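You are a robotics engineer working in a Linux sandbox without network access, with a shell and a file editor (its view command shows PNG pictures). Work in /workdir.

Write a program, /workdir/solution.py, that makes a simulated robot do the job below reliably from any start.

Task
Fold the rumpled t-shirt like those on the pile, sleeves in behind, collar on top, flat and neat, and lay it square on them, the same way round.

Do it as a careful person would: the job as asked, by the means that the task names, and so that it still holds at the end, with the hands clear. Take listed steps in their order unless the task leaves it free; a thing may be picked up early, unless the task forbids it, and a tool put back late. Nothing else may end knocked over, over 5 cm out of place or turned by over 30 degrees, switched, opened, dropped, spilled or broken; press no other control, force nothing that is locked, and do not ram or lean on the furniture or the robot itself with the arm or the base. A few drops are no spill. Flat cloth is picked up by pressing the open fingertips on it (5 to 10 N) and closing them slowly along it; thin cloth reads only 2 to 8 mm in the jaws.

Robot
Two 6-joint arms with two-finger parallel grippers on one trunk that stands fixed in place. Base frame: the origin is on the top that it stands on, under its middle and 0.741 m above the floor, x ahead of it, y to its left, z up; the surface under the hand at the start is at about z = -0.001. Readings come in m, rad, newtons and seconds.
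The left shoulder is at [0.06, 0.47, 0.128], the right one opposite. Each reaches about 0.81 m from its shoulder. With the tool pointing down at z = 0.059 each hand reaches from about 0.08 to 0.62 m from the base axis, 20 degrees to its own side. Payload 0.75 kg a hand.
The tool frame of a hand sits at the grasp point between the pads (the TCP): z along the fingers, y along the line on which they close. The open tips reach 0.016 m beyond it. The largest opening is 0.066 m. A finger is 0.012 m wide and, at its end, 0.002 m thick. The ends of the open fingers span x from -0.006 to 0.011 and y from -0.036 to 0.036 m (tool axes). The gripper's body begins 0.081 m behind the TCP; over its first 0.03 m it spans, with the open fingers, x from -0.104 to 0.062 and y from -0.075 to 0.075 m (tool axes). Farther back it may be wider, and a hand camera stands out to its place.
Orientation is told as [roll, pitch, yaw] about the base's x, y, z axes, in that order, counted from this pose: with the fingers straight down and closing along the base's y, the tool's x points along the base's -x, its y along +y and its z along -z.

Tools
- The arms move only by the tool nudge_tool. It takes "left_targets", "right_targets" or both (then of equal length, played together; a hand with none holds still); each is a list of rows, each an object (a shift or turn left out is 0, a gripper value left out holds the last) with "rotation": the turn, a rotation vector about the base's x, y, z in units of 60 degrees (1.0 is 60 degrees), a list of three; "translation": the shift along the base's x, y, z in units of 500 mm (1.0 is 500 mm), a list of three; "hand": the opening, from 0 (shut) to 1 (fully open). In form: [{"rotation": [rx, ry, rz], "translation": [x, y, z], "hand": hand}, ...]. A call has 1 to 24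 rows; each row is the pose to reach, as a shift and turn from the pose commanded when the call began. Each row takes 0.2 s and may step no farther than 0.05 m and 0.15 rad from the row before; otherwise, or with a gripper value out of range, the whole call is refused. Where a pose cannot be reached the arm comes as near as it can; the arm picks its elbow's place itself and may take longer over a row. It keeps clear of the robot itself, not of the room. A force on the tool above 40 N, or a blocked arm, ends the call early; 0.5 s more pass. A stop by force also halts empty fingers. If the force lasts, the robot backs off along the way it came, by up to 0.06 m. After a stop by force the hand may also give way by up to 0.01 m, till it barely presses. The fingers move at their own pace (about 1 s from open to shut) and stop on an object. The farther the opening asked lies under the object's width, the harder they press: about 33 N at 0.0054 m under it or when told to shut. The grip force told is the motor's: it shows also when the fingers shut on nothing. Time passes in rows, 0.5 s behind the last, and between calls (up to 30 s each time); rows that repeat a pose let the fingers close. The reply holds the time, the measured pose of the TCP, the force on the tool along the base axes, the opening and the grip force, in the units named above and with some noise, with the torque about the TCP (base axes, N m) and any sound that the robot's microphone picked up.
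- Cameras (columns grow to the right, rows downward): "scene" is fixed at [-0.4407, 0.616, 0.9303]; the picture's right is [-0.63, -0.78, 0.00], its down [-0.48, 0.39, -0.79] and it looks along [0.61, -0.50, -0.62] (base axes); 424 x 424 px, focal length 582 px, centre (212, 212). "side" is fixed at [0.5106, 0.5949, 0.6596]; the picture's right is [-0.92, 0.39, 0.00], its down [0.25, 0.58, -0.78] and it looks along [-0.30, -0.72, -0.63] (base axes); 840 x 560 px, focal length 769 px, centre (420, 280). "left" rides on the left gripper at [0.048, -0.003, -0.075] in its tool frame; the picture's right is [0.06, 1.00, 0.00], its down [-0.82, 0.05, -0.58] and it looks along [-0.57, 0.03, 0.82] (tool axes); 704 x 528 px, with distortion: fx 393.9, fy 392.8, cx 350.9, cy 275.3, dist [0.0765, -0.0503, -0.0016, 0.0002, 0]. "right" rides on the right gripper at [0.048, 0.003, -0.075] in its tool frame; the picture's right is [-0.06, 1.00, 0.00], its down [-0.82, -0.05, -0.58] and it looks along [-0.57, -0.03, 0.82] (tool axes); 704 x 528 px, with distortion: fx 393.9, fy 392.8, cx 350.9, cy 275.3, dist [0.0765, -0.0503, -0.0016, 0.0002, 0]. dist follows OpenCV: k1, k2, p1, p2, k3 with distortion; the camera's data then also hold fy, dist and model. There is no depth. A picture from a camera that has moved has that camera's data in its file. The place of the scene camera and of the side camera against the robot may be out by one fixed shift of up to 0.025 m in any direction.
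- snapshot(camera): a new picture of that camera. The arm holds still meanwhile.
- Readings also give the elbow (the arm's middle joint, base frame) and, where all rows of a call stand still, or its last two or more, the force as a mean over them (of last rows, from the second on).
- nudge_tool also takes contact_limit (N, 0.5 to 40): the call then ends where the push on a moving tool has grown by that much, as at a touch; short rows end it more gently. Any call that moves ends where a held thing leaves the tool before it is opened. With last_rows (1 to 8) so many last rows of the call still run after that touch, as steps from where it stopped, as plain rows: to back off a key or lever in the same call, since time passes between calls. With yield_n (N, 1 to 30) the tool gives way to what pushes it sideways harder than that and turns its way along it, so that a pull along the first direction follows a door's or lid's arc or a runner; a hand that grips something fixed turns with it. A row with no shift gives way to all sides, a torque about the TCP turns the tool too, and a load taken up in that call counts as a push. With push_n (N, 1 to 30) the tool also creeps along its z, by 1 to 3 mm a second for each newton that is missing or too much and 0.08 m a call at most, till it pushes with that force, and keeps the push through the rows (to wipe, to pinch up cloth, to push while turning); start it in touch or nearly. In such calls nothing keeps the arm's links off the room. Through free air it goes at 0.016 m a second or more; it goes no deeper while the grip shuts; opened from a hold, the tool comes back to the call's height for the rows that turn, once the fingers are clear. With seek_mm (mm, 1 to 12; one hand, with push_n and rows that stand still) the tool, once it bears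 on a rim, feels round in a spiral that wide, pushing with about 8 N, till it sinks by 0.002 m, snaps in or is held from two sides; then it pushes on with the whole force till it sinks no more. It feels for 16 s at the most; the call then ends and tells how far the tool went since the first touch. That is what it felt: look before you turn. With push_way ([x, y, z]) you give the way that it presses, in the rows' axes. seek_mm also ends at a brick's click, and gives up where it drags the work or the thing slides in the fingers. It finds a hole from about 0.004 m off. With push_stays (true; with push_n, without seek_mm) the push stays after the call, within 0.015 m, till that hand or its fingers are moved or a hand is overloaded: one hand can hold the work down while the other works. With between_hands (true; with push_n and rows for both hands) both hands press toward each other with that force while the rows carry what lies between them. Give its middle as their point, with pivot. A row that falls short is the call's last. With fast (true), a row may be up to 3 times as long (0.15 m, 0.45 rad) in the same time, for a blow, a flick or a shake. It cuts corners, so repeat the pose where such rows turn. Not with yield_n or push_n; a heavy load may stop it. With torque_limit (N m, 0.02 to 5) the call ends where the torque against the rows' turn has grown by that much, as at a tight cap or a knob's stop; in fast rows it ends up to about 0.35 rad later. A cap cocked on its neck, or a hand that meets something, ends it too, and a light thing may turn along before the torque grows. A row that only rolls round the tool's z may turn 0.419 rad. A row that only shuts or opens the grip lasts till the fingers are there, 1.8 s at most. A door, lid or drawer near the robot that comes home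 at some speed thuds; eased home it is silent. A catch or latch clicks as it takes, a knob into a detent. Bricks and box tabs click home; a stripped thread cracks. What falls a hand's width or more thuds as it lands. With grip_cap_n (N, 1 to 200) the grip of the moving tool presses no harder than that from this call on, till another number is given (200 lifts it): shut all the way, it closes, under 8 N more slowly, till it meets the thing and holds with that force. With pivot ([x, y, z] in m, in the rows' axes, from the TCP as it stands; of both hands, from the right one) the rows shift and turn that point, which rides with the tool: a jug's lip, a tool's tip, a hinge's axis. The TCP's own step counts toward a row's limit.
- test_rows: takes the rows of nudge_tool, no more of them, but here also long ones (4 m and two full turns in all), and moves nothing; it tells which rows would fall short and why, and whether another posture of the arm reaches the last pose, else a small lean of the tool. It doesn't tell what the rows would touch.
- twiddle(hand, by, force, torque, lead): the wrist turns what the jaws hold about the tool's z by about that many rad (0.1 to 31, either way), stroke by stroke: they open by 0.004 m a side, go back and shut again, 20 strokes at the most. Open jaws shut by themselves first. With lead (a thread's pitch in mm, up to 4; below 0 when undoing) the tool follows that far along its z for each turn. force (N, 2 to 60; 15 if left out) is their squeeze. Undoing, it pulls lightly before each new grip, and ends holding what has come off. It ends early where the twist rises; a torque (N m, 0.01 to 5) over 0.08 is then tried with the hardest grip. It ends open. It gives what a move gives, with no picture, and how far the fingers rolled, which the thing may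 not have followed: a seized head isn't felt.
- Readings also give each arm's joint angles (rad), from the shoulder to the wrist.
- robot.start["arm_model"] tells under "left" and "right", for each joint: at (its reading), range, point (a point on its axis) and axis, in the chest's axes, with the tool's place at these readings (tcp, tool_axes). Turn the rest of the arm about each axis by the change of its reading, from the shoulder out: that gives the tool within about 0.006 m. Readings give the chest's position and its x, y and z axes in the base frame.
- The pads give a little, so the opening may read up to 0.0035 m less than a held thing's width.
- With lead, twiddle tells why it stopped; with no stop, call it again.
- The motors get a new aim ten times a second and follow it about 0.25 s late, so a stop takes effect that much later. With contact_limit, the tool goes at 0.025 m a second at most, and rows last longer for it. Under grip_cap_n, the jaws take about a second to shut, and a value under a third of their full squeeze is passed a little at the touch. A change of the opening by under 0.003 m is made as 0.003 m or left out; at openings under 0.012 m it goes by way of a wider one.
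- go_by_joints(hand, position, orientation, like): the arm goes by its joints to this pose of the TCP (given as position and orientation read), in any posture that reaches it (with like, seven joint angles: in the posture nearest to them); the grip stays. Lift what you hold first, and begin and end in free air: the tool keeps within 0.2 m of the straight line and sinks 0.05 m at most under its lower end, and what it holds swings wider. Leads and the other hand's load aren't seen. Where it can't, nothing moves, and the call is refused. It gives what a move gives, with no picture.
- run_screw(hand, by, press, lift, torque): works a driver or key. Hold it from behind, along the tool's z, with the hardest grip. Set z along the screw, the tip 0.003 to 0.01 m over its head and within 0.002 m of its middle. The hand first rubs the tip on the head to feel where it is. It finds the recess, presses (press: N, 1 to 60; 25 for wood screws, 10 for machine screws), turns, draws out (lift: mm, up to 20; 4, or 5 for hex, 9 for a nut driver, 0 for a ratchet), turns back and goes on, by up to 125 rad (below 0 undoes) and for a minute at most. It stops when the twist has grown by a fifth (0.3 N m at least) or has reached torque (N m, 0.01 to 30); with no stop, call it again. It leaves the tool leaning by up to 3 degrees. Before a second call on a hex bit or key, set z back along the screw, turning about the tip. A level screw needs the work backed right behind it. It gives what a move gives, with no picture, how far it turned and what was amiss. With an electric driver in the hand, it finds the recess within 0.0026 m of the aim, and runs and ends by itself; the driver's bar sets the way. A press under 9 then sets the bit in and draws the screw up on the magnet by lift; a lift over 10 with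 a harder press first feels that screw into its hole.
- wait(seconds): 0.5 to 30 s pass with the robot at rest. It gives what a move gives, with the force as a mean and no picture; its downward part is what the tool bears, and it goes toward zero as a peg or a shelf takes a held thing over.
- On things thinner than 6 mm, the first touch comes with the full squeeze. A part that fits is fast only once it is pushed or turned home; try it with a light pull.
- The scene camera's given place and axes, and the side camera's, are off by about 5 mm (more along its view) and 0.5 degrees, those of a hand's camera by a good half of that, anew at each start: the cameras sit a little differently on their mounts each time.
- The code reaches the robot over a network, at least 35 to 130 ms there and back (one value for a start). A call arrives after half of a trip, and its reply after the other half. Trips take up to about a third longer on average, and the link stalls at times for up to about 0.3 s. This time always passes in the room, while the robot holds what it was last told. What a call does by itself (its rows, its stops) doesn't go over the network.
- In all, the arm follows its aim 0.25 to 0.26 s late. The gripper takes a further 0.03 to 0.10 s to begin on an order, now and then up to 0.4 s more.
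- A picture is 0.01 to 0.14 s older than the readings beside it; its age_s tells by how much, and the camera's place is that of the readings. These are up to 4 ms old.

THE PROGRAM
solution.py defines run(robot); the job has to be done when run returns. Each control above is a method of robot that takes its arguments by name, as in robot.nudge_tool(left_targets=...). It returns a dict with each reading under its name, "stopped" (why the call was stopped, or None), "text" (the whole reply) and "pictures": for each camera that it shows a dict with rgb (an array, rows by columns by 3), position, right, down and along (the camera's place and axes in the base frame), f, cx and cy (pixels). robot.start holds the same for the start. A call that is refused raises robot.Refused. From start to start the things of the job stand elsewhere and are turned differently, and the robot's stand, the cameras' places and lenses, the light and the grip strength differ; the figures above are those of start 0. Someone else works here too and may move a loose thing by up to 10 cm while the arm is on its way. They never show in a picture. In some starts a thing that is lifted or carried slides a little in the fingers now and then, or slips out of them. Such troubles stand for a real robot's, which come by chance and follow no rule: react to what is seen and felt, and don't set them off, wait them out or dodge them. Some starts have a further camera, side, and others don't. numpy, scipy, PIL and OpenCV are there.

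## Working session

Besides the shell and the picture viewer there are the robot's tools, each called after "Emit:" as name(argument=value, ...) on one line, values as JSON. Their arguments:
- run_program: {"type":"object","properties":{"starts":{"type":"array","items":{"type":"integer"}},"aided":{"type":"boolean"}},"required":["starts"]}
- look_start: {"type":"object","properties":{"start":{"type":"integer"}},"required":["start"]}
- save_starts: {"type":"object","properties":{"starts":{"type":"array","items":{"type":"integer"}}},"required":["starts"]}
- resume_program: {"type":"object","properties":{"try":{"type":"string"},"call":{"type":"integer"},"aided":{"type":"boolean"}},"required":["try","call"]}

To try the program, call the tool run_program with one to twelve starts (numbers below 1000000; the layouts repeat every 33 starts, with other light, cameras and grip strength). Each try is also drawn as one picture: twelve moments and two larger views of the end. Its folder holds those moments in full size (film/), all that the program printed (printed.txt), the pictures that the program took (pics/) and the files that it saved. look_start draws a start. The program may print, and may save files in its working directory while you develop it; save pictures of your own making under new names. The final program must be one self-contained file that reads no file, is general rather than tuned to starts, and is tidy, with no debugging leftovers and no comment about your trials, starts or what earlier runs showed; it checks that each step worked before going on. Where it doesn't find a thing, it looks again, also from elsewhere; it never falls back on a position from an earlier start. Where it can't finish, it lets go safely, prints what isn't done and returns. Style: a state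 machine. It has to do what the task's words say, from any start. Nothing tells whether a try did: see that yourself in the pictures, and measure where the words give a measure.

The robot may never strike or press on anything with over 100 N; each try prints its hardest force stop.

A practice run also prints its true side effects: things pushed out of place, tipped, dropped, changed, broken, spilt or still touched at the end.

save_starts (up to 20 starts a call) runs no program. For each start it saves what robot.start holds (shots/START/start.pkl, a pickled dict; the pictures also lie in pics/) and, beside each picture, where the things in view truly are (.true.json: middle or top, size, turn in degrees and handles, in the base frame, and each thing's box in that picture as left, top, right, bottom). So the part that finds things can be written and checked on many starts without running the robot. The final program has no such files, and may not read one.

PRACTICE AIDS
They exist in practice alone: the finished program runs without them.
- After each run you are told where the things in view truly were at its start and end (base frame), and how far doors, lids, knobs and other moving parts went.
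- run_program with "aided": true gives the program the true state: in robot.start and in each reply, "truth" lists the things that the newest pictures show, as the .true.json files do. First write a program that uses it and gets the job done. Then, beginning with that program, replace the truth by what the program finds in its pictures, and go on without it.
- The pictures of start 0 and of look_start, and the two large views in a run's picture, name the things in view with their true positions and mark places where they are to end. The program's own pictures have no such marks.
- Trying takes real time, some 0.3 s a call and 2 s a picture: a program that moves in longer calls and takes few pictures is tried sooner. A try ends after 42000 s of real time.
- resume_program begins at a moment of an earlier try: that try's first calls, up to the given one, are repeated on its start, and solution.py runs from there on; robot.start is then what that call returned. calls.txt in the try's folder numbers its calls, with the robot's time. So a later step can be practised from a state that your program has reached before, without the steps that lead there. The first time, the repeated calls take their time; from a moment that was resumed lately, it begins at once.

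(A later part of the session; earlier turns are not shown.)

```bash
cd /workdir; cat src/f_shirt.py src/e_look.py
```

```text
# ---------------------------------------------------------------- the shirt

# Half the outline of the flat shirt: across from its middle line, and up from the hem.
HEM, ARMPIT, CUFF, SLEEVE, SHOULDER, NECK, COLLAR = HALF_OUTLINE = np.array(
    [(0.157, 0), (0.161, 0.252), (0.192, 0.25), (0.232, 0.32), (0.135, 0.384), (0.06, 0.416), (0.05, 0.428)])
OUTLINE = np.vstack([HALF_OUTLINE, HALF_OUTLINE[::-1] * [-1, 1]])
# The print on its front: the lettering, then the number above it.
PRINT = np.array([(-0.05, 0.24), (-0.05, 0.21), (0.05, 0.21), (0.05, 0.24), (0.02, 0.245), (0.02, 0.33), (-0.02, 0.33), (-0.02, 0.245)])
LETTERS_FOOT = 0.219
WAIST = 0.194
FLAT_SLEEVE = (0.247, 0.126)
SPAN = 0.444
DIAGONAL = 0.5
PACKET_WIDTH, PACKET_LENGTH = 0.157, 0.23
TOLERANCE, MOST_BULGE = 0.025, 0.015
EDGE_ROUNDING = 0.003


class Corner:
    """A convex corner of an outline: its tip, the way into the cloth, and its angle in degrees."""

    def __init__(self, tip, inward, angle):
        self.tip, self.inward, self.angle = tip, inward, angle

    @property
    def grip(self):
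        return self.tip + np.interp(self.angle, [60, 130], [0.013, 0.008]) * self.inward


class Sight:
    """The shirt's silhouette from above."""

    def __init__(self, views, room, height=0.005):
        self.views, self.height = views, height
        grid = Grid(*WORK_AREA, 0.006)
        for step in (0.002, None):
            self.grid, points = grid, grid.points()
            self.mosaic = mosaic = Mosaic(views, grid, room.table + height, room.pile)
            red = mosaic.red & (room.on_table(points) > -0.03) & (abs(points[..., 1]) < 0.66)
            self.mask = ndimage.binary_fill_holes(self.largest(grow(grow(red, 0.007 / grid.step), -0.007 / grid.step)))
            grid = step and Grid(points[self.mask].min(0) - 0.07, points[self.mask].max(0) + 0.07, step)
        green, blue = (cv2.GaussianBlur(mosaic.colour[..., k], (0, 0), 1.0) for k in (1, 2))
        whitish = ~mosaic.red & (green > 0.55) & grow(grow(self.mask, 14), -15)
        self.printed = whitish & (blue > np.where(grow(self.mask, -2), 1.0, 1.025) * green)
        self.mask = ndimage.binary_fill_holes(grow(grow(self.mask | self.printed, 3), -3))
        low = self.mask & (mosaic.red_in_all | grow(self.printed, 8))
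        low = ndimage.binary_fill_holes(grow(grow(low, 4), -4)) | grow(self.mask, -14)
        self.mask = self.largest(grow(grow(self.mask & low, -1), 1))
        self.unseen = points[grow(self.mask, 7) & ~mosaic.seen & (room.free(points) > 0.025)
                             & (room.pile.outside(points) > 0.045)]
        self.cloth = points[self.mask]
        self.area, self.centre = len(self.cloth) * self.grid.step ** 2, self.cloth.mean(0)
        self.print_area = self.printed.sum() * self.grid.step ** 2
        self.outline = outline_of(self.mask, self.grid)
        self.pinchable = (room.on_table(points) > 0.012) & (room.pile.outside(points) > 0.025) & grow(mosaic.seen, -4)
        self.corners = [corner for corner in self.find_corners() if self.can_pinch(corner.tip)]

    def can_pinch(self, place):
        return self.grid.sample(self.pinchable.astype(np.float32), place[None])[0] > 0.5

    def largest(self, mask):
        found = blobs(mask)
        if not found or found[0].sum() * self.grid.step ** 2 < 0.002:
            raise Trouble("the shirt is not to be seen")
        return found[0]

    def ends(self):
        """The middles of the cloth's two halves along its length."""
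        spread, axes = np.linalg.eigh(np.cov(self.cloth.T))
        return [self.centre + s * np.sqrt(spread[1]) * axes[:, 1] for s in (1, -1)]

    def find_corners(self):
        angles = 0
        for radius in (0.02, 0.04):
            window = disc(radius / self.grid.step).astype(np.float32)
            share = cv2.filter2D(self.mask.astype(np.float32), -1, window / window.sum())
            angles += 180 * self.grid.sample(share, self.outline)
        corners = []
        for k in np.argsort(angles):
            peak = angles[k] <= angles[norm(self.outline - self.outline[k]) < 0.022].min()
            if peak and angles[k] < 160 and all(norm(c.tip - self.outline[k]) > 0.022 for c in corners):
                corners.append(self.corner_at(self.outline[k], angles[k]))
        return corners

    def corner_at(self, tip, angle=90):
        return Corner(tip, unit(self.cloth[norm(self.cloth - tip) < 0.035].mean(0) - tip), angle)

    def corner_near(self, place, radius):
        near = [c for c in self.corners if norm(c.tip - place) < radius]
        return min(near, key=lambda c: norm(c.tip - place) + 0.0003 * c.angle, default=None)

    def flap_bend(self, corner):
        """How crooked the edge from a corner to the next is, if they are as far apart as a sleeve is long."""
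        line = np.roll(self.outline, -norm(self.outline - corner.tip).argmin(), 0) - corner.tip
        bends = [0.02]
        for other in self.corners:
            edge = other.tip - corner.tip
            end = norm(line - edge).argmin()
            if 0.07 < norm(edge) < 0.105 and end < len(line) / 2 and other.angle < 145:
                # The corners of a short flap read blunt, as the rest of the cloth lies close behind them.
                bends.append(abs(line[:end] @ across(unit(edge))).max()
                             + 0.0003 * sum(max(120 - c.angle, 0) for c in (corner, other)))
        return min(bends)

    def farthest(self, direction, near, radius):
        """The outline's farthest point in a direction, within a circle; None if it has none there."""
        points = self.outline[norm(self.outline - near) < radius]
        return points[(points @ direction).argmax()] if len(points) else None


class Match:
    """The place of a flat shirt that best explains a silhouette with parts folded away."""

    STEP = 0.004

    def __init__(self, sight):
        grid = Grid(sight.centre - 0.5, sight.centre + 0.5, self.STEP)
        mask, printed = (sight.grid.sample(layer.astype(np.float32), grid.points()) for layer in (sight.mask, sight.printed))
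        window = Grid((-0.36, -0.36), (0.36, 0.36), self.STEP)

        def attempt(angle):
            frame = Frame(-0.21 * way(angle), way(angle))
            inside, depth = window.polygon(frame(*OUTLINE.T)), 0
            for sign, region in ((1, inside), (-1, ~inside)):
                depth += sign * self.STEP * cv2.distanceTransform(region.astype(np.uint8), cv2.DIST_L2, 3)
            worth = np.interp(depth, [-0.03, -0.012, 0, 0.012, 0.04], [0, 0.5, 3.0, 3.0, 2.0]).astype(np.float32)
            lettering = grow(window.polygon(frame(*PRINT.T)), 2).astype(np.float32)
            score = (cv2.matchTemplate(mask, worth, cv2.TM_CCORR) - 2 * mask.sum()
                     + 6 * (cv2.matchTemplate(printed, lettering, cv2.TM_CCORR) - 0.7 * printed.sum()))
            best = np.unravel_index(score.argmax(), score.shape)
            return score.max() * self.STEP ** 2, Frame(frame.origin + grid.place(best) - window.high, frame.up)

        tries = [attempt(angle) for angle in np.radians(np.arange(0, 360, 6))]
        rough = heading(max(tries, key=lambda t: t[0])[1].up)
        self.score, self.frame = max((attempt(rough + d) for d in np.radians(np.arange(-4, 5))), key=lambda t: t[0])
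        self.lead = self.score - max(score for score, frame in tries if frame.up @ self.frame.up < 0.85)
        model = grid.polygon(self.frame(*OUTLINE.T))
        self.spill = mask[~grow(model, 3)].sum() / mask.sum()
        self.sure = self.score > 0.013 and self.lead > 0.002 and self.spill < 0.06
        self.face_up = printed[grow(grid.polygon(self.frame(*PRINT[:4].T)), 2)].sum() * self.STEP ** 2 > 2e-4
        self.align(sight.grid.points()[sight.printed])
        u, v = self.frame.local(sight.outline).T
        seams = [(abs(s * u - ARMPIT[0]) < 0.014) & (v > 0) & (v < ARMPIT[1]) for s in (1, -1)]
        self.seam_length = 0.01 * min(len(np.unique(v[seam] // 0.01)) for seam in seams)
        self.sleeves = [self.sleeve(sight, s) for s in (1, -1)]
        self.waist = [self.waist_grip(sight, s) for s in (1, -1)]

    def align(self, printed):
        """Slide the frame along the shirt to suit the lettering, if all of that shows."""
        u, v = self.frame.local(printed).T
        letters = (abs(abs(u) - 0.042) < 0.018) & (abs(v - LETTERS_FOOT - 0.008) < 0.035)
        if letters.sum() > 80 and np.ptp(u[letters]) > 0.085:
            self.frame = Frame(self.frame(0, np.percentile(v[letters], 5) - LETTERS_FOOT), self.frame.up)

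    def sleeve(self, sight, side):
        """A sleeve's tip if it lies open, else None."""
        place, outward = self.frame(*SLEEVE * (side, 1)), unit(self.frame(side, 0.3) - self.frame.origin)
        tip = sight.farthest(outward, place, 0.07)
        if tip is None or abs((tip - place) @ outward) > 0.045 or not sight.can_pinch(tip):
            return None
        return sight.corner_at(tip)

    def shows_nape(self, sight):
        """Whether the shoulders have fallen over the chest and show their back, which lacks the deep neckline."""
        chest = self.frame(*np.moveaxis(Grid((-0.14, 0.15), (0.14, 0.34), 0.002).points(), -1, 0))
        shade = ndimage.gaussian_filter(sight.grid.sample(np.log(sight.mosaic.colour[..., 0] + 0.01), chest), 0.6)
        lines = np.clip((ndimage.grey_closing(shade, 7) - shade - 0.015) / 0.06, 0, 1)
        lines *= sight.grid.sample(grow(sight.mask, -5).astype(np.float32), chest)
        u, v = np.moveaxis(Grid((-0.1, -0.06), (0.1, 0.06), 0.002).points(), -1, 0)

        def strength(curve, spans):
            parts = [(abs(v - curve) < 0.001) & (u > low) & (u < high) for low, high in spans]
            return np.min([cv2.filter2D(lines, -1, part / part.sum(), borderType=cv2.BORDER_CONSTANT) for part in parts], 0).max()

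        shoulders = max(strength(0.42 * abs(u) + slant * u, [(-0.1, -0.062), (0.062, 0.1)]) for slant in (-0.06, 0, 0.06))
        neckline = max(strength(-bend * u ** 2, [(-0.047, -0.022), (-0.022, 0.022), (0.022, 0.047)]) for bend in range(13, 22, 2))
        DEV.nape = shoulders, neckline; DEV.log('nape', np.array(DEV.nape))  #DEV
        return shoulders > 0.5 and neckline < 0.53

    def named_sleeves(self):
        """The left and the right sleeve, as seen from the shirt's front."""
        return self.sleeves[::1 if self.face_up else -1]

    def waist_grip(self, sight, side):
        """Where to pinch the waist if the side's edge runs straight there, else None."""
        u, v = self.frame.local(sight.outline).T
        edge = (abs(v - WAIST + 0.005) < 0.03) & (abs(side * u - ARMPIT[0]) < 0.014)
        if edge.any() and np.ptp(v[edge]) > 0.05:
            return self.frame(np.median(u[edge]) - side * 0.012, WAIST)
        return None


class Folded:
    """The shirt doubled over its waist: the frame stands on the middle of that fold and points to the collar."""

    def __init__(self, sight, roughly_up):
        self.sight, line = sight, sight.outline

        def edge(up):
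            return line[line @ up < np.percentile(line @ up, 3) + 0.005]

        up = max(way(heading(roughly_up) + np.radians(np.arange(-40, 41))), key=lambda up: np.ptp(edge(up) @ across(up)))
        frame = Frame(edge(up).mean(0), up)
        for _ in range(2):
            u, v = frame.local(line).T
            beside = u[(v > 0.012) & (v < 0.034)]
            if len(beside) < 8:
                raise Trouble("the shirt has no straight fold")
            ends = np.array([np.percentile(beside[s * (beside - beside.mean()) >= 0], 50 - 30 * s) for s in (1, -1)])
            along = abs(u - ends.mean()) < max(0.45 * np.ptp(ends), 0.01)
            along &= v < np.percentile(v[along], 25) + 0.025
            slope, offset = np.polyfit(u[along] - ends.mean(), v[along], 1)
            frame = Frame(frame(ends.mean(), offset), unit(frame.up - slope * across(frame.up)))
        self.frame, self.width = frame, np.ptp(ends)
        self.u, self.v = frame.local(line).T
        self.length = np.percentile(self.v, 98)

    def length_at(self, u):
        near = abs(self.u - u) < 0.008
        return self.v[near].max() if near.any() else 0.0

    def edge_at(self, side, v):
        near = abs(self.v - v) < 0.008
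        return (side * self.u[near]).max() if near.any() else 0.0

    def sleeve(self, side):
        """The outermost corner on one side, about where the sleeve's tip belongs."""
        astray = np.maximum(abs(self.v - FLAT_SLEEVE[1]) - 0.015, 0)
        return self.sight.corner_at(self.sight.outline[np.argmax(side * self.u - 0.4 * astray)])

    def slack(self, side):
        """How far a sleeve's tip is from lying straight out."""
        u, v = self.frame.local(self.sleeve(side).tip)
        return max(FLAT_SLEEVE[0] - side * u, 0.5 * abs(v - FLAT_SLEEVE[1]))


class Stack:
    """The topmost shirt of the pile, measured against the pile as that was before."""

    def __init__(self, views, pile):
        self.views, self.pile = views, pile
        self.grid = grid = Grid(pile.centre - 0.2, pile.centre + 0.2, 0.002)
        self.rise = max(np.arange(-0.008, 0.06, 0.004), key=self.agreement)
        cloth, _, pale = self.votes(self.rise)
        self.printed = pale / np.maximum(cloth, 1) * (pile.outside(grid.points()) < 0.01)
        self.print_share = self.printed.sum() * grid.step ** 2 / pile.print_area
        self.bare = self.rise < 0.006 and self.print_share > 0.85

    def votes(self, rise):
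        """How many views show cloth, no cloth, and print, when they are cast on a plane above the pile."""
        mosaics = [Mosaic([view], self.grid, self.pile.top + rise) for view in self.views]
        solid = [ndimage.binary_fill_holes(grow(grow(mosaic.red, 6), -6)) for mosaic in mosaics]
        return np.sum([(cloth, grow(mosaic.seen, -4) & ~cloth, grow(cloth, -3) & mosaic.seen & ~mosaic.red)
                       for cloth, mosaic in zip(solid, mosaics)], 0)

    def agreement(self, rise):
        pale = self.votes(rise)[2]
        return (pale ** 2).sum() / (pale.sum() + 50)

    def collar_offset(self):
        """How far beside the pile's middle line the print's axis meets the collar."""
        places = self.pile.local(self.grid.points()).reshape(-1, 2)
        middle = np.average(places, 0, self.printed.ravel())
        axis = np.average(places, 0, self.printed.ravel() * (places[:, 1] > middle[1])) - middle
        return middle[0] + 0.12 * unit(axis)[0]

    def worst_flaw(self):
        """The worst flaw as a share of what is allowed, and in words."""
        cloth, bare, _ = self.votes(0.02)
        hulls = blobs(grow(grow((cloth > 1) & (bare == 0), -2), 2))
        if not (hulls and 0.01 < self.rise < 0.05 and self.print_share > 0.6):
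            return np.inf, "its front does not lie flat on top"
        line = self.pile.local(outline_of(hulls[0], self.grid))
        excess = np.array([-line.min(0), line.max(0)]) - self.pile.size / 2 - EDGE_ROUNDING
        u, v = (line - (line.min(0) + line.max(0)) / 2).T
        flaws = [(abs(excess.sum(0)).max() / TOLERANCE, "it has not the size of the others"),
                 (abs(excess).max() / TOLERANCE, "it does not lie square on the others"),
                 (abs(self.collar_offset()) / TOLERANCE, "its collar is not in the middle"),
                 (max(bulge(v, u), bulge(v, -u), bulge(u, -v)) / MOST_BULGE, "a part of it sticks out")]
        DEV.log('stack', round(self.rise * 1e3), *np.round(excess * 1e3), np.round(np.ptp(line, axis=0) * 1e3), round(self.collar_offset() * 1e3), np.round(np.array([bulge(v, u), bulge(v, -u), bulge(u, -v)]) * 1e3), round(max(flaws)[0], 2))  #DEV
        return max(flaws)


def bulge(along, out):
    """How far a centred outline stands out beyond the straight run of the edge that faces `out`."""
    edge = (out > 0) & (abs(along) < 0.8 * along.max())
    return (out - np.polyval(np.polyfit(along[edge], out[edge], 1), along)).max()


# ---------------------------------------------------------------- looking

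# Camera place, spot faced and heading of the picture's top, for the left arm; mirrored for the right.
OVERVIEW = (((0.25, 0.25, 0.50), (0.22, 0.20), -2.1), ((0.12, 0.20, 0.48), (0.00, 0.20), -2.27),
            ((0.33, 0.17, 0.48), (0.40, 0.15), -1.57), ((0.27, 0.25, 0.47), (0.40, 0.22), -0.17))
WORK_AREA = ((-0.45, -0.7), (0.8, 0.7))
EYE_HEIGHT = 0.44


class Eyes(Hands):
    """Takes and joins the hand cameras' pictures."""

    def overview(self):
        self.rest(self.arms)
        views = []
        for eye, spot, top in OVERVIEW:
            self.travel({arm: eye_joints(arm, np.multiply(eye, [1, arm.side, 1]), at(spot, 0) * [1, arm.side, 1],
                                         top * arm.side) for arm in self.arms})
            views += [self.snapshot(arm) for arm in self.arms]
        self.rest(self.arms)
        return views

    def views_of(self, arm, wishes):
        """Pictures for rows of (spot, camera height, turn of the picture)."""
        self.rest([self.other(arm)])
        views = []
        for xy, height, turn in wishes:
            q = self.vantage(arm, xy, height, turn * arm.side)
            if q is not None:
                self.travel({arm: q})
                views.append(self.snapshot(arm))
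        return views

    def views_over(self, spots, axis, height):
        """Pictures from above some spots, each by the nearer arm, with their free middle along the heading `axis`."""
        views = []
        for arm in self.arms:
            wishes = [(xy, height, wrap(2 * (axis - arm.bearing(xy)) + arm.side) / 2 * arm.side - 0.5)
                      for xy in spots if (xy[1] > 0) == (arm is self.left)]
            if wishes:
                views += self.views_of(arm, wishes)
        return views

    def look(self, ends, height):
        """The shirt as it lies about two spots, with more pictures where a part of it is hidden."""
        axis = heading(ends[1] - ends[0])
        spots = [end + s * 0.06 * across(way(axis)) for end, order in zip(ends, (1, -1)) for s in (order, -order)]
        views = self.views_over(spots, axis, EYE_HEIGHT)
        sight = Sight(views, self.room, height)
        for turn in (1.0, -1.0, 0.5):
            if norm(sight.centre - np.mean(ends, 0)) > 0.07:
                spots = ends = sight.ends()
            elif len(sight.unseen) > 25:
                spots = [sight.unseen[norm(sight.unseen - np.median(sight.unseen, 0)).argmin()]]
            else:
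                break
            views += self.views_over(spots, axis + turn, EYE_HEIGHT)
            sight = Sight(views, self.room, height)
        self.rest(self.arms)
        return sight

    def still_lies(self, sight, reach):
        """Whether the cloth under a hovering hand lies as it was seen."""
        spot = reach.hold.track[0, :2]
        grid = Grid(spot - 0.07, spot + 0.07, 0.002)
        now = Mosaic([self.snapshot(reach.arm)], grid, self.room.table + sight.height, self.room.pile)
        before = sight.grid.sample(sight.mosaic.red.astype(np.float32), grid.points()) > 0.5
        changed = grow(now.seen & (now.red != before), -5)
        DEV.hover(now, before, changed)  #DEV
        return changed.sum() * grid.step ** 2 < 4e-4

    def look_at_pile(self):
        pile = self.room.pile
        spots = [Frame(pile.centre, pile.up)(u, v) for u, v in ((0.05, 0.07), (-0.05, 0.07), (-0.05, -0.07), (0.05, -0.07))]
        views = self.views_over(spots, heading(pile.up), 0.4)
        self.rest(self.arms)
        return views

    def measure_pile(self):
        """Find the pile again: from close by where it was, else in pictures of the whole table. Tells whether it was."""
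        before, views = self.room.pile, self.look_at_pile()
        pile = find_pile(views, before.top, before)
        if pile is None or norm(pile.centre - before.centre) > 0.03:
            pile = find_pile(views + self.overview(), before.top, before)
        self.room.pile = pile or before
        return pile is not None

    def map_room(self, views):
        mosaic = Mosaic(views, Grid(*WORK_AREA, 0.004), self.room.table)
        edges = find_edges(mosaic)
        self.room.edges = [(normal, offset) for normal, offset, _ in edges]
        self.room.walls = [(normal, offset) for normal, offset, wall in edges if wall]
        points = mosaic.grid.points()
        return points[grow(mosaic.red, -2) & (self.room.on_table(points) > 0) & (abs(points[..., 1]) < 0.55)]

    def survey(self):
        """Find the table and the pile, and calibrate the arms on what lies there."""
        views = self.overview()
        cloth = self.map_room(views)
        if len(cloth) < 500:
            raise Trouble("no shirts are to be seen")
        middles = cloth[[cloth[:, 1].argmax(), cloth[:, 1].argmin()]]
        for _ in range(10):
            nearest = norm(cloth[:, None] - middles).argmin(1)
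            middles = np.array([cloth[nearest == k].mean(0) for k in (0, 1)])
        for arm, (own, far) in zip(self.arms, (middles, middles[::-1])):
            views += self.views_of(arm, [(own, 0.3, -2.0), (far, 0.4, -0.7), (far, 0.36, 1.0),
                                         (own, 0.4, 0.6), (own, 0.3, 2.0)])
        calibrate(self.arms, views, [])
        touches = []
        for arm in self.arms[::-1]:
            self.rest([self.other(arm)])
            spots = Grid((-0.2, -0.3), (0.4, 0.3), 0.02).points().reshape(-1, 2)
            spots = spots[(abs(norm(spots - arm.shoulder[:2]) - 0.4) < 0.16) & (self.room.free(spots) > 0.04)]
            bare = np.array([norm(cloth[::5] - spot).min() for spot in spots])
            for spot in spots[np.argsort(0.1 * norm(spots - [0.27, 0]) - np.minimum(bare, 0.07))]:
                q = arm.inverse(at(spot, 0.02), tool_axes(arm.bearing(spot)))
                if q is not None and self.room.clearance(arm, q) > 0.03:
                    touches.append((arm, self.touch_table(arm, spot)))
                    break
        self.rest(self.arms)
        self.room.table = calibrate(self.arms, views, touches)[0]
        self.map_room(views)
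        self.room.pile = find_pile(views, self.room.table + PILE_HEIGHT)
        return views
```

```bash
cd /workdir; cat src/g_place.py src/c_motion.py
```

```text
# ---------------------------------------------------------------- where to work

MAP_HEIGHTS = (0.01, 0.15, 0.3, 0.45, 0.55)
HOPELESS = 12.0


class ReachMap:
    """How hard it is for an arm to bring its fingertips to each place."""

    def __init__(self, arm, room):
        self.grid = Grid(*WORK_AREA, 0.02)
        tips = np.array([at(self.grid.points(), room.table + z) for z in MAP_HEIGHTS]).reshape(-1, 3)
        facing = rot_z(arm.bearing(tips))
        weight = np.where(tips[:, 2] < 0.1, 1.5, 0.1)
        cost = np.full(len(tips), HOPELESS)
        hopeful = (norm(tips - arm.shoulder) < FULL_REACH + HAND + TIP) & (norm((tips - arm.shoulder)[:, :2]) > 0.15)
        for lean in 1.3 * LEANS[norm(LEANS) < 1.4]:
            for yaw in (0.0, np.pi / 2, -np.pi / 2):
                k = np.flatnonzero(hopeful & (cost > weight * norm(lean) ** 2 + 0.03))
                attitude = rot(at(lean, 0)) @ tool_axes(yaw)
                k = k[norm(tips[k] - (HAND + TIP) * facing[k] @ attitude[:, 2] - arm.shoulder) < FULL_REACH]
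                strain = postures(arm, tips[k], facing[k] @ attitude, room)[2]
                cost[k] = np.minimum(cost[k], strain + weight[k] * norm(lean) ** 2)
        self.cost = cost.reshape((-1,) + self.grid.shape)

    def __call__(self, xy, height=0.0):
        return self.grid.sample(self.cost[abs(np.subtract(MAP_HEIGHTS, height)).argmin()], xy)


def within_reach(spots, height, home, hand, longest=0.78):
    """Draw the spots that are too far for a hand towards `home`."""
    for _ in range(24):
        far = norm(at(spots, height) - LEFT_SHOULDER * (1, hand, 1)) > longest
        spots = spots + 0.007 * far[..., None] * unit(home - spots)
    return spots


def shortfall(gap, wanted, scale):
    return (np.maximum(wanted - gap, 0) / scale) ** 2


class Sites:
    """Rates places to lay the shirt. A site's origin is where the hands let go; the cloth trails along its `up`.

    `side` is 1 where the left hand works on the left as seen along `up`, else -1."""

    def __init__(self, arms, room):
        self.room = room
        self.maps = {arm.side: ReachMap(arm, room) for arm in arms}
        self.grid = Grid(*WORK_AREA, 0.005)
        xy = self.grid.points()
        edge, plate, pile = room.on_table(xy), room.off_plates(xy), room.pile.outside(xy)
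        self.beyond = shortfall(edge, 0.02, 0.035)
        self.uneven = (shortfall(pile, 0.035, 0.025) + 0.15 * (plate < 0) + shortfall(room.off_turrets(xy), 0.025, 0.03)
                       + shortfall(norm(xy) - POST_FOOT, 0.025, 0.014) + shortfall(room.free(xy), 0.1, 0.25) * (edge > 0))
        self.cramped = shortfall(edge, 0.035, 0.025) + shortfall(plate, 0.025, 0.025) + shortfall(pile, 0.05, 0.03)
        spots = Grid((-0.3, -0.6), (0.66, 0.6), 0.015).points().reshape(-1, 2)
        spots = spots[room.free(spots) > 0]
        ups = way(np.radians(np.arange(0, 360, 7.5)))
        frames = Frame(np.repeat(spots, len(ups), 0), np.tile(ups, (len(spots), 1)))
        self.frames = frames[room.free(frames(0, 0.13)) > 0.02]

    def ground(self, outline, frames, overhang=1.0):
        """How badly a shape, given by half its outline, would lie; `overhang` weighs the table's edge."""
        points = [(s * u, v) for u, v in spaced(outline, 0.05) for s in np.linspace(-1, 1, 3 + int(u / 0.03))]
        layer = self.uneven + overhang * self.beyond
        bumps = np.array([self.grid.sample(layer, frames(u, v)) for u, v in points])
        return 0.5 * bumps.max(0) + 3 * bumps.mean(0)

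    def leeway(self, outline, direction, wanted):
        """How far an outline can slide in a direction before it comes too near to anything."""
        steps, room = np.linspace(0, wanted, 18), self.room
        places = outline + steps[:, None, None] * direction
        gaps = np.min([room.on_table(places) + 0.012, room.pile.outside(places) - 0.014,
                       norm(places) - POST_FOOT - 0.01, room.off_turrets(places) - 0.012], 2)
        blocked = (gaps < np.minimum(gaps[:, :1] - 0.003, 0)).any(0)
        return steps[blocked.argmax() - 1]

    def pull(self, outline, grip, direction, wanted):
        """The best shift, about in a direction, for an outline that is pulled at `grip` and is to be pinched there again."""
        turns, shares = np.array(list(product((0, 0.25, -0.25, 0.5, -0.5), (1, 0.75, 0.5)))).T
        lengths = shares * [self.leeway(outline, way(heading(direction) + turn), wanted) for turn in turns]
        shifts = lengths[:, None] * way(heading(direction) + turns)
        cramped = np.minimum(self.pinch(grip + shifts, 1), self.pinch(grip + shifts, -1))
        return shifts[np.argmax(lengths * (1 - 1.5 * turns ** 2) - 0.02 * cramped)]

    def pinch(self, xy, hand):
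        return self.maps[hand](xy) + self.grid.sample(self.cramped, xy)

    def pinch_two(self, left, right):
        return self.pinch(left, 1) + self.pinch(right, -1) + self.crossing(left, right)

    @staticmethod
    def crossing(left, right):
        """Tells against hands that have changed sides, or have the post in front of them."""
        apart = left - right
        passing = right[..., 0] - right[..., 1] * apart[..., 0] / np.maximum(apart[..., 1], 0.01)
        behind = (left[..., 1] > 0) & (right[..., 1] < 0) & (passing < 0)
        return shortfall(apart[..., 1] + 0.6 * abs(apart[..., 0]), 0.14, 0.08) + HOPELESS * behind

    def stroke(self, frames, half_width, drop, side, leniency):
        """How hard it is to lay cloth with both hands; they may start about `leniency` short of where they should."""
        cost = 0
        for v, z in ((drop + 0.04, drop + 0.05), (drop / 2, 0.6 * drop), (0, 0)):
            cost += self.crossing(frames(side * half_width, v), frames(-side * half_width, v))
            for hand in (1, -1):
                wanted = frames(hand * side * half_width, v)
                spot = within_reach(wanted, z, frames(hand * side * half_width, 0), hand) if v > drop else wanted
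                cost += self.maps[hand](spot, z) + (norm(spot - wanted) / leniency) ** 2
        return cost

    def shortlist(self, cost):
        best = np.argsort(cost)[:12000]
        return self.frames[best], cost[best]

    @staticmethod
    def best(frames, cost, count=5):
        """The best sites that differ from each other, with their costs."""
        found = []
        for _ in range(count):
            k = cost.argmin()
            found.append((frames[k], cost[k]))
            alike = norm(frames.origin - frames.origin[k]) + 0.15 * norm(frames.up - frames.up[k]) < 0.04
            cost = np.where(alike, np.inf, cost)
        return found

    @lru_cache(None)
    def for_strip(self, hand, next_hand):
        """Sites for the shirt held by one corner in `hand`, where `next_hand` is to take that corner."""
        frames = self.frames
        cost = sum(self.maps[hand](frames(0, v), z) for v, z in ((0.56, 0.55), (0.3, 0.35), (0, 0)))
        for u, v in ((0.06, 0.44), (-0.08, 0.46)):
            cost += 0.5 * self.pinch_two(*(frames.origin, frames(u, v))[::next_hand])
        frames, cost = self.shortlist(cost)
        cost += self.ground([(0.02, 0), (0.06, 0.15), (0.1, 0.35), (0.1, 0.48)], frames)
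        return self.best(frames, cost + 0.5 * self.ground([(0.06, 0.52), (0.03, 0.56)], frames))

    @lru_cache(None)
    def for_spread(self, side):
        """Sites for the shirt held by two far corners, where its waist is to be pinched next."""
        frames = self.frames
        cost = self.stroke(frames, SPAN / 2, SLEEVE[1], side, 0.09)
        cost += self.pinch_two(*(frames(s * side * HEM[0], SLEEVE[1] - WAIST) for s in (1, -1)))
        frames, cost = self.shortlist(cost)
        cost += self.ground([(0.235, -0.005), (0.19, 0.07), (0.16, 0.07), (0.16, 0.17)], frames)
        return self.best(frames, cost + self.ground([(0.16, 0.2), (0.16, 0.33)], frames, overhang=0.03))

    @lru_cache(None)
    def for_folding(self, side):
        """Sites for the shirt held by its waist, to be folded there."""
        frames = self.frames
        cost = self.stroke(frames, HEM[0], PACKET_LENGTH, side, 0.025)
        for u, v in ((SPAN / 2, SLEEVE[1] - WAIST), (0.07, 0.015)):
            cost += self.pinch_two(frames(side * u, v), frames(-side * u, v))
        frames, cost = self.shortlist(cost)
        shape = [(0.16, -0.005), (0.16, 0.05), (0.235, 0.115), (0.16, 0.16), (0.16, 0.2), (0.05, 0.225)]
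        return self.best(frames, cost + self.ground(shape, frames), 10)


# ---------------------------------------------------------------- the room

POST_FOOT, POST_FOOT_HEIGHT, POST_POLE = 0.05, 0.12, 0.018
PLATE_FRONT, PLATE_INNER, PLATE_HEIGHT, TURRET = 0.168, 0.36, 0.008, 0.097
PILE_HEIGHT = 0.04


class Trouble(Exception):
    """A step cannot be done from here."""


class Room:
    """What the hands have to keep clear of, as far as it is known."""

    def __init__(self):
        self.table = -0.005
        self.edges = []
        self.walls = []
        self.pile = None

    def on_table(self, xy):
        return np.min([offset - xy @ normal for normal, offset in self.edges], 0)

    def off_plates(self, xy):
        excess = np.stack([abs(xy[..., 0]) - PLATE_FRONT, PLATE_INNER - abs(xy[..., 1])], -1)
        return norm(np.maximum(excess, 0)) + np.minimum(excess.max(-1), 0)

    def off_turrets(self, xy):
        return np.hypot(xy[..., 0] - 0.06, abs(xy[..., 1]) - 0.47) - TURRET

    def free(self, xy):
        """How far places on the table are from its edges and from all that stands on it."""
        gaps = [self.on_table(xy), self.off_plates(xy), norm(xy) - POST_FOOT]
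        return np.min(gaps + ([self.pile.outside(xy)] if self.pile else []), 0)

    def clearance(self, arm, q):
        return self.gap_to(arm.spheres(q))

    def gap_to(self, centres):
        xy, z = centres[..., :2], centres[..., 2]
        blocks = [(norm(xy) - POST_FOOT, POST_FOOT_HEIGHT), (self.off_turrets(xy), 0.16)]
        sunk = np.where(np.arange(len(ARM_RADII)) == 0, 0.02, 0.0)
        if self.pile is not None:
            blocks.append((self.pile.outside(xy), self.pile.top - sunk))
        gaps = [np.hypot(np.maximum(beside, 0), np.maximum(z - top, 0)) for beside, top in blocks]
        # The arms pass the post only on its front side.
        gaps += [np.hypot(np.maximum(xy[..., 0], 0), xy[..., 1]) - POST_POLE, z - self.table + 0.01 + sunk]
        gaps += [offset - xy @ normal - 0.01 for normal, offset in self.walls]
        return (np.min(gaps, 0) - ARM_RADII).min(-1)


def gap_between(a, b):
    """The least gap between two arms' spheres."""
    squares = (a * a).sum(-1)[..., None] + (b * b).sum(-1)[..., None, :] - 2 * a @ np.swapaxes(b, -1, -2)
    return (np.sqrt(abs(squares)) - ARM_RADII[:, None] - ARM_RADII).min((-1, -2))


def eye_joints(arm, eye, target, top):
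    """Joints that put the hand camera at `eye`, facing `target`, the picture's top towards `top`."""
    along = unit(np.asarray(target) - eye)
    right = unit(np.cross(along, at(way(top), 0)))
    axes = np.stack([np.cross(right, along), right, along], 1) @ rot_y(CAMERA_TILT)
    return arm.inverse(eye - axes @ CAMERA_PLACE, axes)


class Mover(Rig):
    """Moves of the empty hands."""

    def __init__(self, robot):
        super().__init__(robot)
        self.room = Room()

    def other(self, arm):
        return self.left if arm is self.right else self.right

    def rest_joints(self, arm):
        place = np.array([0.27, 0.38 * arm.side, 0.24])
        return arm.inverse(place, tool_axes(arm.bearing(place)))

    def sweep(self, start, goal):
        """Postures on the straight way through joint space."""
        shares = np.linspace(0, 1, 9)
        count = 1
        for arm in goal:
            poses = [arm.forward(start[arm] + f * (goal[arm] - start[arm])) for f in shares]
            for (p, r), (p2, r2) in zip(poses, poses[1:]):
                count = max(count, 8 * norm(p2 - p) / ROW_STEP, 8 * norm(rotvec(r2 @ r.T)) / ROW_TURN)
        count = int(np.ceil(count))
        return [{arm: start[arm] + k / count * (goal[arm] - start[arm]) for arm in goal} for k in range(1, count + 1)]

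    def margin(self, posture):
        """The least gap of the moving arms to the room and to each other."""
        left, right = (posture.get(arm, arm.joints) for arm in self.arms)
        return min(gap_between(self.left.spheres(left), self.right.spheres(right)),
                   *(self.room.clearance(arm, q) for arm, q in posture.items()))

    def travel(self, goal, hand=1.0):
        """Go to these joints through free air, drawing the arms in on the way if need be."""
        start = {arm: arm.joints for arm in goal}
        floor = {arm: min(arm.pose[0][2], arm.forward(goal[arm])[0][2], 0.12) - 0.02 for arm in goal}

        def safety(path):
            return min(min(self.margin(step), *(arm.forward(q)[0][2] - floor[arm] for arm, q in step.items()))
                       for step in path)

        needed = min(safety([start, goal]), 0.01) - 0.003
        path = self.sweep(start, goal)
        for facing, share in product((None, goal, start), (0.3, 0.6, 1.0)):
            if safety(path) >= needed:
                break
            middle = {arm: (1 - share) * (start[arm] + goal[arm]) / 2 + share * self.rest_joints(arm) for arm in goal}
            for arm in goal:
                middle[arm][[0, 5]] = (facing or middle)[arm][0], (start[arm][5] + goal[arm][5]) / 2
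            path = max(path, self.sweep(start, middle) + self.sweep(middle, goal), key=safety)
        if safety(path) < needed: DEV.log('unsafe', round(safety(path), 3), round(needed, 3))  #DEV
        if safety(path) < needed - 0.015 or not self.play({arm: [(step[arm], hand) for step in path] for arm in goal}):
            raise Trouble("an arm's way is not free")

    def rest(self, arms):
        goal = {arm: self.rest_joints(arm) for arm in arms if norm(arm.joints - self.rest_joints(arm)) > 0.1}
        if goal:
            self.travel(goal)
        for arm in arms:
            if not arm.anchored:
                self.anchor(arm)

    def touch_table(self, arm, xy):
        """Set the shut fingertips lightly on the table. Returns the joints' readings there."""
        axes = tool_axes(arm.bearing(xy))
        above, near = (arm.inverse(at(xy, self.room.table + z), axes) for z in (0.14, TIP + 0.022))
        self.travel({arm: above}, hand=0.0)
        self.play({arm: [(near, 0.0)]})
        self.play({arm: [(near, 0.0)] * 16}, push_n=4)
        joints = arm.read_joints(self.reply)
        self.play({arm: [(above, 0.0)]})
        return joints

    def vantage(self, arm, xy, height, turn):
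        """Joints for a view of `xy` from as nearly above as can be; `turn` is the picture's top
        counted from the arm's own direction."""
        bearing = arm.bearing(xy)
        for back in np.arange(0, 0.4, 0.04):
            eye = at(xy - back * way(bearing), height)
            for top in turn + np.array([0, 0.3, -0.3]):
                q = eye_joints(arm, eye, at(xy, 0), bearing + top)
                if q is not None and q[4] > 0.3 and self.room.clearance(arm, q) > 0.025:
                    return q
        return None
```

```bash
cd /workdir/dev; cat t57.py; echo ------; cat t53.py; echo ------; cat t55.py; echo -----; cat off.py; cat mk.sh; cat ed.py
```

```text
from off import *
import time
# t57.py [use:x] RUN_START:mark ... : lean profiles of the stack plan
A=sys.argv[1:]
if A[0].startswith('use:'): use(A.pop(0)[4:])
for a in A:
    d,k=a.split(':'); c=f'/tmp/fold_{d}_{k}.pkl'; J,V,st=loadst(f'/workdir/runs/{d.replace("_","_start")}/st{k}.pkl',Job)
    if not os.path.exists(c):
        F=Folded(Sight(V,J.room,st['job']['height']),st['job']['memory']['collar_way']); F.sight=None; pickle.dump(F,open(c,'wb'))
    J.fold=pickle.load(open(c,'rb')); J.side=1 if J.room.pile.up[0]<0 else -1; J.measure_pile=lambda:True; DEV.quiet=True; t=time.time()
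    try: J.stack(); print(a,'NONE'); continue
    except StopAsyncIteration: pass
    s=''
    for r in sorted(DEV.last,key=lambda r:r.arm.name):
        sg=np.sign(J.fold.frame.local(r.hold.track[0,:2])[0]); i=[1,8,15,22,-22,-17,-13,-9,-5,-1]
        s+=' | %s c%.1f sl%.1f sp%.2f %s t%s'%(r.arm.name[0],r.cost,abs(wrap(r.hold.inward-heading(J.fold.frame.up))),sg*r.hold.track[-1,5],np.round(sg*r.leans[i,0]*10).astype(int),np.round(r.leans[[-13,-5,-1],1]*10).astype(int))
    print(a,'%.0fs'%(time.time()-t),s.replace('  ',' '))
------
from off import *
import re
def view_of(f,E,V):
    c=json.load(open(f[:-3]+'json')); arm=E.arms['right' in f.split('/')[-1]]; ref=[v for v in V if v.arm is arm]
    if not ref: ref=[v for v in loadst(os.path.dirname(os.path.dirname(f))+'/st02.pkl')[1]+loadst(os.path.dirname(os.path.dirname(f))+'/st03.pkl')[1] if v.arm.name==arm.name]
    ref=ref[0]; A=np.stack([c[k] for k in ('right','down','along')],1)@ref.local_axes.T; u,_,vt=np.linalg.svd(A); A=u@vt; p=np.array(c['position'])-A@ref.local_place
    c['rgb']=cv2.imread(f)[...,::-1]; return View(c,arm,arm.solve(p,A)[0])
if __name__=='__main__':
  D=pickle.load(open('/tmp/ends.pkl','rb')); out=[]
  for key,d in D.items():
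    dd=os.path.dirname(d['f']); k=int(d['f'][-6:-4]); pf=dd+'/plan%02d.pkl'%(k-1)
    if not os.path.exists(pf) or not os.path.exists(dd+'/st%02d.pkl'%(k-1)): continue
    plan=pickle.load(open(pf,'rb'))
    if len(plan)<2: continue
    n=pickle.load(open(d['f'],'rb'))['n']; E,V,st=loadst(dd+'/st%02d.pkl'%(k-1)); S=Sight(V,E.room,st['job']['height']); F=Folded(S,st['job']['memory']['collar_way'])
    c=max(int(x) for x in re.findall(r'c(\d+)\][^\n]*push_n',open(dd+'/moves.txt').read()) if int(x)<n)
    calls=[int(l.split()[0]) for l in open(dd+'/calls.txt') if 'snapshot' in l]; pics=sorted(glob.glob(dd+'/pics/*.png'),key=lambda p:int(p.split('/')[-1].split('_')[0])); i=min(i for i,m in enumerate(calls) if m>=c)-len(calls)
    op=eval(open(dd+'/log.txt').read().split('MARK %d end'%k)[0].split('] pinch ')[-1].split('\n')[0][2:])
    pile=Packet.__new__(Packet); pile.__dict__.update(d['pile']); grid=Grid(pile.centre - 0.2, pile.centre + 0.2, 0.002)
    cloth,bare,_=d['mid']; hull=blobs(grow(grow((cloth>1)&(bare==0),-2),2))[0]; u,v=pile.local(outline_of(hull,grid)).T; uc=(u[v<-0.07].max()+u[v<-0.07].min())/2
    for j,(name,inw,tr,J) in enumerate(plan):
        hu,hv=pile.local(tr[-1,:2]); sg=np.sign(hu); neck=pile.local(np.array(d['truth']['neck'][:2]))
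        try: hov,pr=view_of(pics[i+j-2],E,V),view_of(pics[i+j],E,V)
        except IndexError: continue
        assert pr.arm.name==name
        out.append(dict(key=key,name=name,inw=inw,tr=tr,J=J,op=op[j],ear=hv-v[sg*(u-uc)>0.04].min(),neck=neck*[sg,1]-[0,hv],hov=hov.__dict__|{'arm':hov.arm.__dict__},pr=pr.__dict__|{'arm':pr.arm.__dict__},outline=S.outline,frame=F.frame.__dict__,table=E.room.table,width=F.width,pre=F.frame.local(np.array(st['truth']['neck'][:2])),first=st['job']['memory']['folded_sides'][0],wide=np.ptp(u),side=(sg*u[v<-0.07]).max()-abs(hu),sidemax=(sg*u).max(),mid=pile.local(np.array(d['truth']['centre'][:2]))*[sg,1]))
  pickle.dump(out,open('/tmp/bites.pkl','wb')); print(len(out))
------
from off import *
from itertools import combinations
B=pickle.load(open('/tmp/bites.pkl','rb')); R=[]
for b in B:
    arm=Arm.__new__(Arm); arm.__dict__.update(b['pr']['arm']); F=Frame(**b['frame'])
    p,A=arm.forward(b['pr']['joints']+arm.offsets); tip=p+A@[0.0035,0,TIP]; y=A[:,1]*np.sign(A[:2,1]@way(b['inw'])); inner=tip+(0.017 if b['key'][:3]=='085' else 0.022)*y
    tu,tv=F.local(inner[:2]); s=np.sign(tu); u,v=F.local(b['outline']).T
    dv=tv-np.median(v[(abs(u-tu-s*0.01)<0.012)&(v<0.03)]); du=np.median(s*u[(s*u>0)&(v>0.008)&(v<0.025)])-s*tu
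    lat=across(way(b['inw'])); lat*=np.sign(lat@F.up)
    Ae=arm.forward(b['J'][-1])[1]; zup=-Ae[:2,2]@way(b['inw']+b['tr'][-1,3]); zout=Ae[:2,2]@(s*across(way(b['inw']+b['tr'][-1,3]))); sl=np.arccos(way(b['inw'])@F.up)
    mis=np.arcsin(zout)-np.arcsin(A[:2,2]@lat)+sl
    R.append([b['op']*1e3,b['ear']*1e3,b['neck'][0]*1e3,b['side']*1e3,b['wide']*1e3,b['neck'][1]*1e3,dv*1e3,du*1e3,np.sign(A[:2,0]@lat),A[:2,2]@lat,zup,zout,sl,mis,(inner[2]-b['table'])*1e3,y[2],s*b['pre'][0]*1e3,s*b['first'],b['width']*1e3])
R=np.array(R); N='op ear necku side wide neckv dv du cam splay zup zout slant mis zin tilt pre first width'.split(); print(*['%s %.2f+-%.2f,'%e for e in zip(N,R.mean(0),R.std(0))])
def fit(R,t,const=1,ns=(1,2,3,4)):
  print(N[t],R[:,t].std().round(1),end=': ')
  for n in ns:
    res=[]
    for c in combinations([i for i in range(6,len(N)) if R[:,i].std()>1e-6],n):
        X=np.c_[const*np.ones(len(R)),R[:,c]]; w=np.linalg.lstsq(X,R[:,t],rcond=None)[0]; res.append((np.std(R[:,t]-X@w).round(1),' '.join('%s %.2f'%(N[i],x) for i,x in zip(c,w[1:]))))
    print(*min(res),end=' | ')
  print()
for t in (0,1,3): fit(R,t)
D=(R[::2]-R[1::2])/2; M=(R[::2]+R[1::2])/2; print('diff'); fit(D,2,0); fit(D,1,0); print('mean'); fit(M,4); fit(M,5); fit(M,1)
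-----
import os,sys,pickle,glob,json
os.environ['OFFLINE']='1'
src=''.join(open(f).read() for f in ['/workdir/src/dev.py']+sorted(glob.glob('/workdir/src/[a-z]_*.py')))
open('/tmp/sol_all.py','w').write(src); exec(compile(src,'/tmp/sol_all.py','exec'))
def mkviews(raw,arms=None,cal=True):
    arms=arms or (Arm('left',1),Arm('right',-1)); out=[]
    for p,n,q,off,mount in raw:
        a=arms[n=='right']; a.joints=q
        if cal: a.offsets,a.mount=off,mount
        p=dict(p); p['rgb']=cv2.imdecode(p['rgb'],1); out.append(View(p,a,q))
    return arms,out
def tile(ims,cols,path='/workdir/pics/m.png',scale=1):
    h=max(i.shape[0] for i in ims); w=max(i.shape[1] for i in ims)
    ims=[np.pad(i if i.ndim==3 else np.dstack([i]*3),((0,h-i.shape[0]+2),(0,w-i.shape[1]+2),(0,0))) for i in ims]
    ims+=[ims[0]*0]*(-len(ims)%cols)
    im=np.vstack([np.hstack(ims[r:r+cols]) for r in range(0,len(ims),cols)])
    if scale!=1: im=cv2.resize(im,None,fx=scale,fy=scale,interpolation=cv2.INTER_AREA)
    cv2.imwrite(path,np.ascontiguousarray(im[...,::-1]))
def label(im,t):
    im=np.ascontiguousarray(im); cv2.putText(im,str(t),(3,14),0,0.5,(0,0,0),3); cv2.putText(im,str(t),(3,14),0,0.5,(255,255,0),1); return im
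def loadst(f,cls=None):
    st=pickle.load(open(f,'rb'))
    class R: start=st['reply']
    E=(cls or Eyes)(R); V=DEV.restore(E,st); return E,V,st
def px(g,p): return tuple(np.round(g.cell(np.asarray(p)[:2])[::-1]).astype(int).tolist())
def draw_truth(im,g,ts):
    if ts:
        for i,k in zip('CDABN',ts['own_corners']+[ts['neck']]): cv2.circle(im,px(g,k),2,(0,0,255),-1); cv2.putText(im,i,px(g,k),0,0.45,(0,0,160))
def layouts():
    out={}
    for s,(d,T) in pickle.load(open('/workdir/dev/layouts.pkl','rb')).items():
        r=Room(); r.__dict__.update(d)
        if d['pile']: r.pile=Packet.__new__(Packet); r.pile.__dict__.update(d['pile'])
        out[s]=(r,T)
    return out
def draw_room(r,g):
    P=g.points(); im=np.full(g.shape+(3,),235,'u1'); im[r.on_table(P)<0]=(150,120,90)
    for n,o in r.walls: im[P@n>o]=(60,60,60)
    im[r.off_plates(P)<0]=(150,150,190); im[norm(P)<0.05]=0
    for s in (1,-1): im[norm(P-[0.06,0.47*s])<0.09]=(70,70,110)
    if r.pile: im[r.pile.outside(P)<0]=(200,60,60); cv2.line(im,px(g,r.pile.centre),px(g,r.pile.centre+0.1*r.pile.up),(255,255,255),2)
    return im
def use(*names):
    for n in names: exec(open(f'/workdir/dev/{n}.py').read(),globals())
sys.tracebacklimit=-2
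def draw_sight(S,E,T=None,half=0.3,n=300,M=None):
    c=(S.cloth.max(0)+S.cloth.min(0))/2; g=Grid(c-half,c+half,2*half/n); im=np.clip(Mosaic(S.views,g,E.room.table+S.height).colour*220,0,255).astype('u1')
    if M: cv2.polylines(im,[np.array([px(g,p) for p in M.frame(*OUTLINE.T)])],True,(0,150,0))
    for p in S.outline[::4]: cv2.circle(im,px(g,p),0,(0,0,0))
    for k in S.corners:
        if k.angle<140: cv2.putText(im,'%d'%k.angle,tuple(np.add(px(g,k.tip-0.03*k.inward),(-10,4)).tolist()),0,0.35,(0,0,0))
    if M:
        for k in M.sleeves:
            if k: cv2.circle(im,px(g,k.tip),5,(0,200,0))
    draw_truth(im,g,T); return im,g
#!/bin/sh
cd /workdir; cat src/dev.py src/[a-z]_*.py $(for f in "$@"; do echo dev/$f.py; done) > solution.py; python3 -m py_compile solution.py
def path(f): return '/workdir/'+(f if '/' in f else 'src/'+f+'.py')
def sub(f,a,b):
    f=path(f); s=open(f).read(); assert s.count(a)==1,(f,a,s.count(a)); open(f,'w').write(s.replace(a,b))
def between(f,a,b,new):
    f=path(f); s=open(f).read(); i=s.index(a); j=s.index(b,i+1) if b else len(s); open(f,'w').write(s[:i]+new+s[j:])
```

```bash
cd /workdir/dev; cp -r ../src /tmp/src_087; L="087_101:07 087_64:07 087_95:10 087_79:07 087_85:07 087_92:09 087_78:08 087_60:08 082_45:07 082_37:07"; echo "$L" > t57.lst; timeout 550 python3 t57.py $L
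```

```text
087_101:07 6s  | l c3.5 sl0.8 sp0.55 [ 0 0 0 3 1 2 2 2 -1 -3] t[-3 8 10] | r c0.5 sl0.8 sp0.90 [ 2 0 0 -1 -1 -1 -1 0 0 0] t[-2 0 0]
087_64:07 1s  | l c0.6 sl0.8 sp1.25 [ 0 -2 -2 0 -1 0 0 0 0 0] t[0 0 0] | r c1.3 sl0.8 sp0.90 [4 0 0 0 0 0 0 0 0 0] t[0 0 0]
087_95:10 3s  | l c1.7 sl0.8 sp0.90 [ 0 0 0 2 2 0 0 0 0 -3] t[-10  1  5] | r c0.6 sl1.1 sp0.55 [ 2 0 0 -1 -1 0 0 0 0 0] t[-3 0 0]
087_79:07 3s  | l c0.6 sl0.8 sp0.90 [ 0 0 0 0 0 0 0 -1 0 0] t[-1 0 0] | r c1.7 sl0.8 sp0.90 [ 0 0 0 0 -1 -4 -4 -1 0 0] t[-10  0  0]
087_85:07 3s  | l c2.0 sl0.8 sp0.55 [ 6 0 0 0 0 0 0 0 -1 -7] t[0 2 3] | r c2.9 sl0.8 sp0.90 [ 2 0 0 0 0 -3 -3 0 1 2] t[-14  0  0]
087_92:09 7s  | l c7.3 sl0.8 sp1.25 [ 0 0 0 0 -1 4 5 -2 0 0] t[-12 -7  0] | r c1.0 sl0.8 sp0.55 [ 2 0 0 0 0 0 0 0 -1 -7] t[0 2 2]
087_78:08 6s  | l c1.8 sl0.8 sp1.25 [ 2 0 -1 -1 0 0 0 0 -1 -6] t[0 2 5] | r c11.5 sl0.8 sp0.90 [ 0 0 0 -1 -3 -6 -6 -3 1 0] t[-17 -5  0]
087_60:08 3s  | l c2.4 sl0.8 sp1.25 [ 0 0 0 1 0 -2 -2 0 0 -1] t[-13 -1  0] | r c0.4 sl0.8 sp0.55 [ 2 0 0 0 0 0 0 0 -1 -2] t[0 0 0]
082_45:07 4s  | l c1.3 sl0.8 sp0.90 [ 4 0 0 0 0 0 0 0 0 -2] t[0 1 5] | r c10.8 sl0.8 sp0.55 [ 6 0 0 2 1 -2 -2 1 3 2] t[-17 -5  0]
082_37:07 3s  | l c1.0 sl0.4 sp0.55 [ 2 1 1 0 0 0 0 0 0 -2] t[0 0 0] | r c3.2 sl0.4 sp0.55 [ 4 0 0 1 2 -1 -1 1 1 2] t[-12 -2  0]
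```

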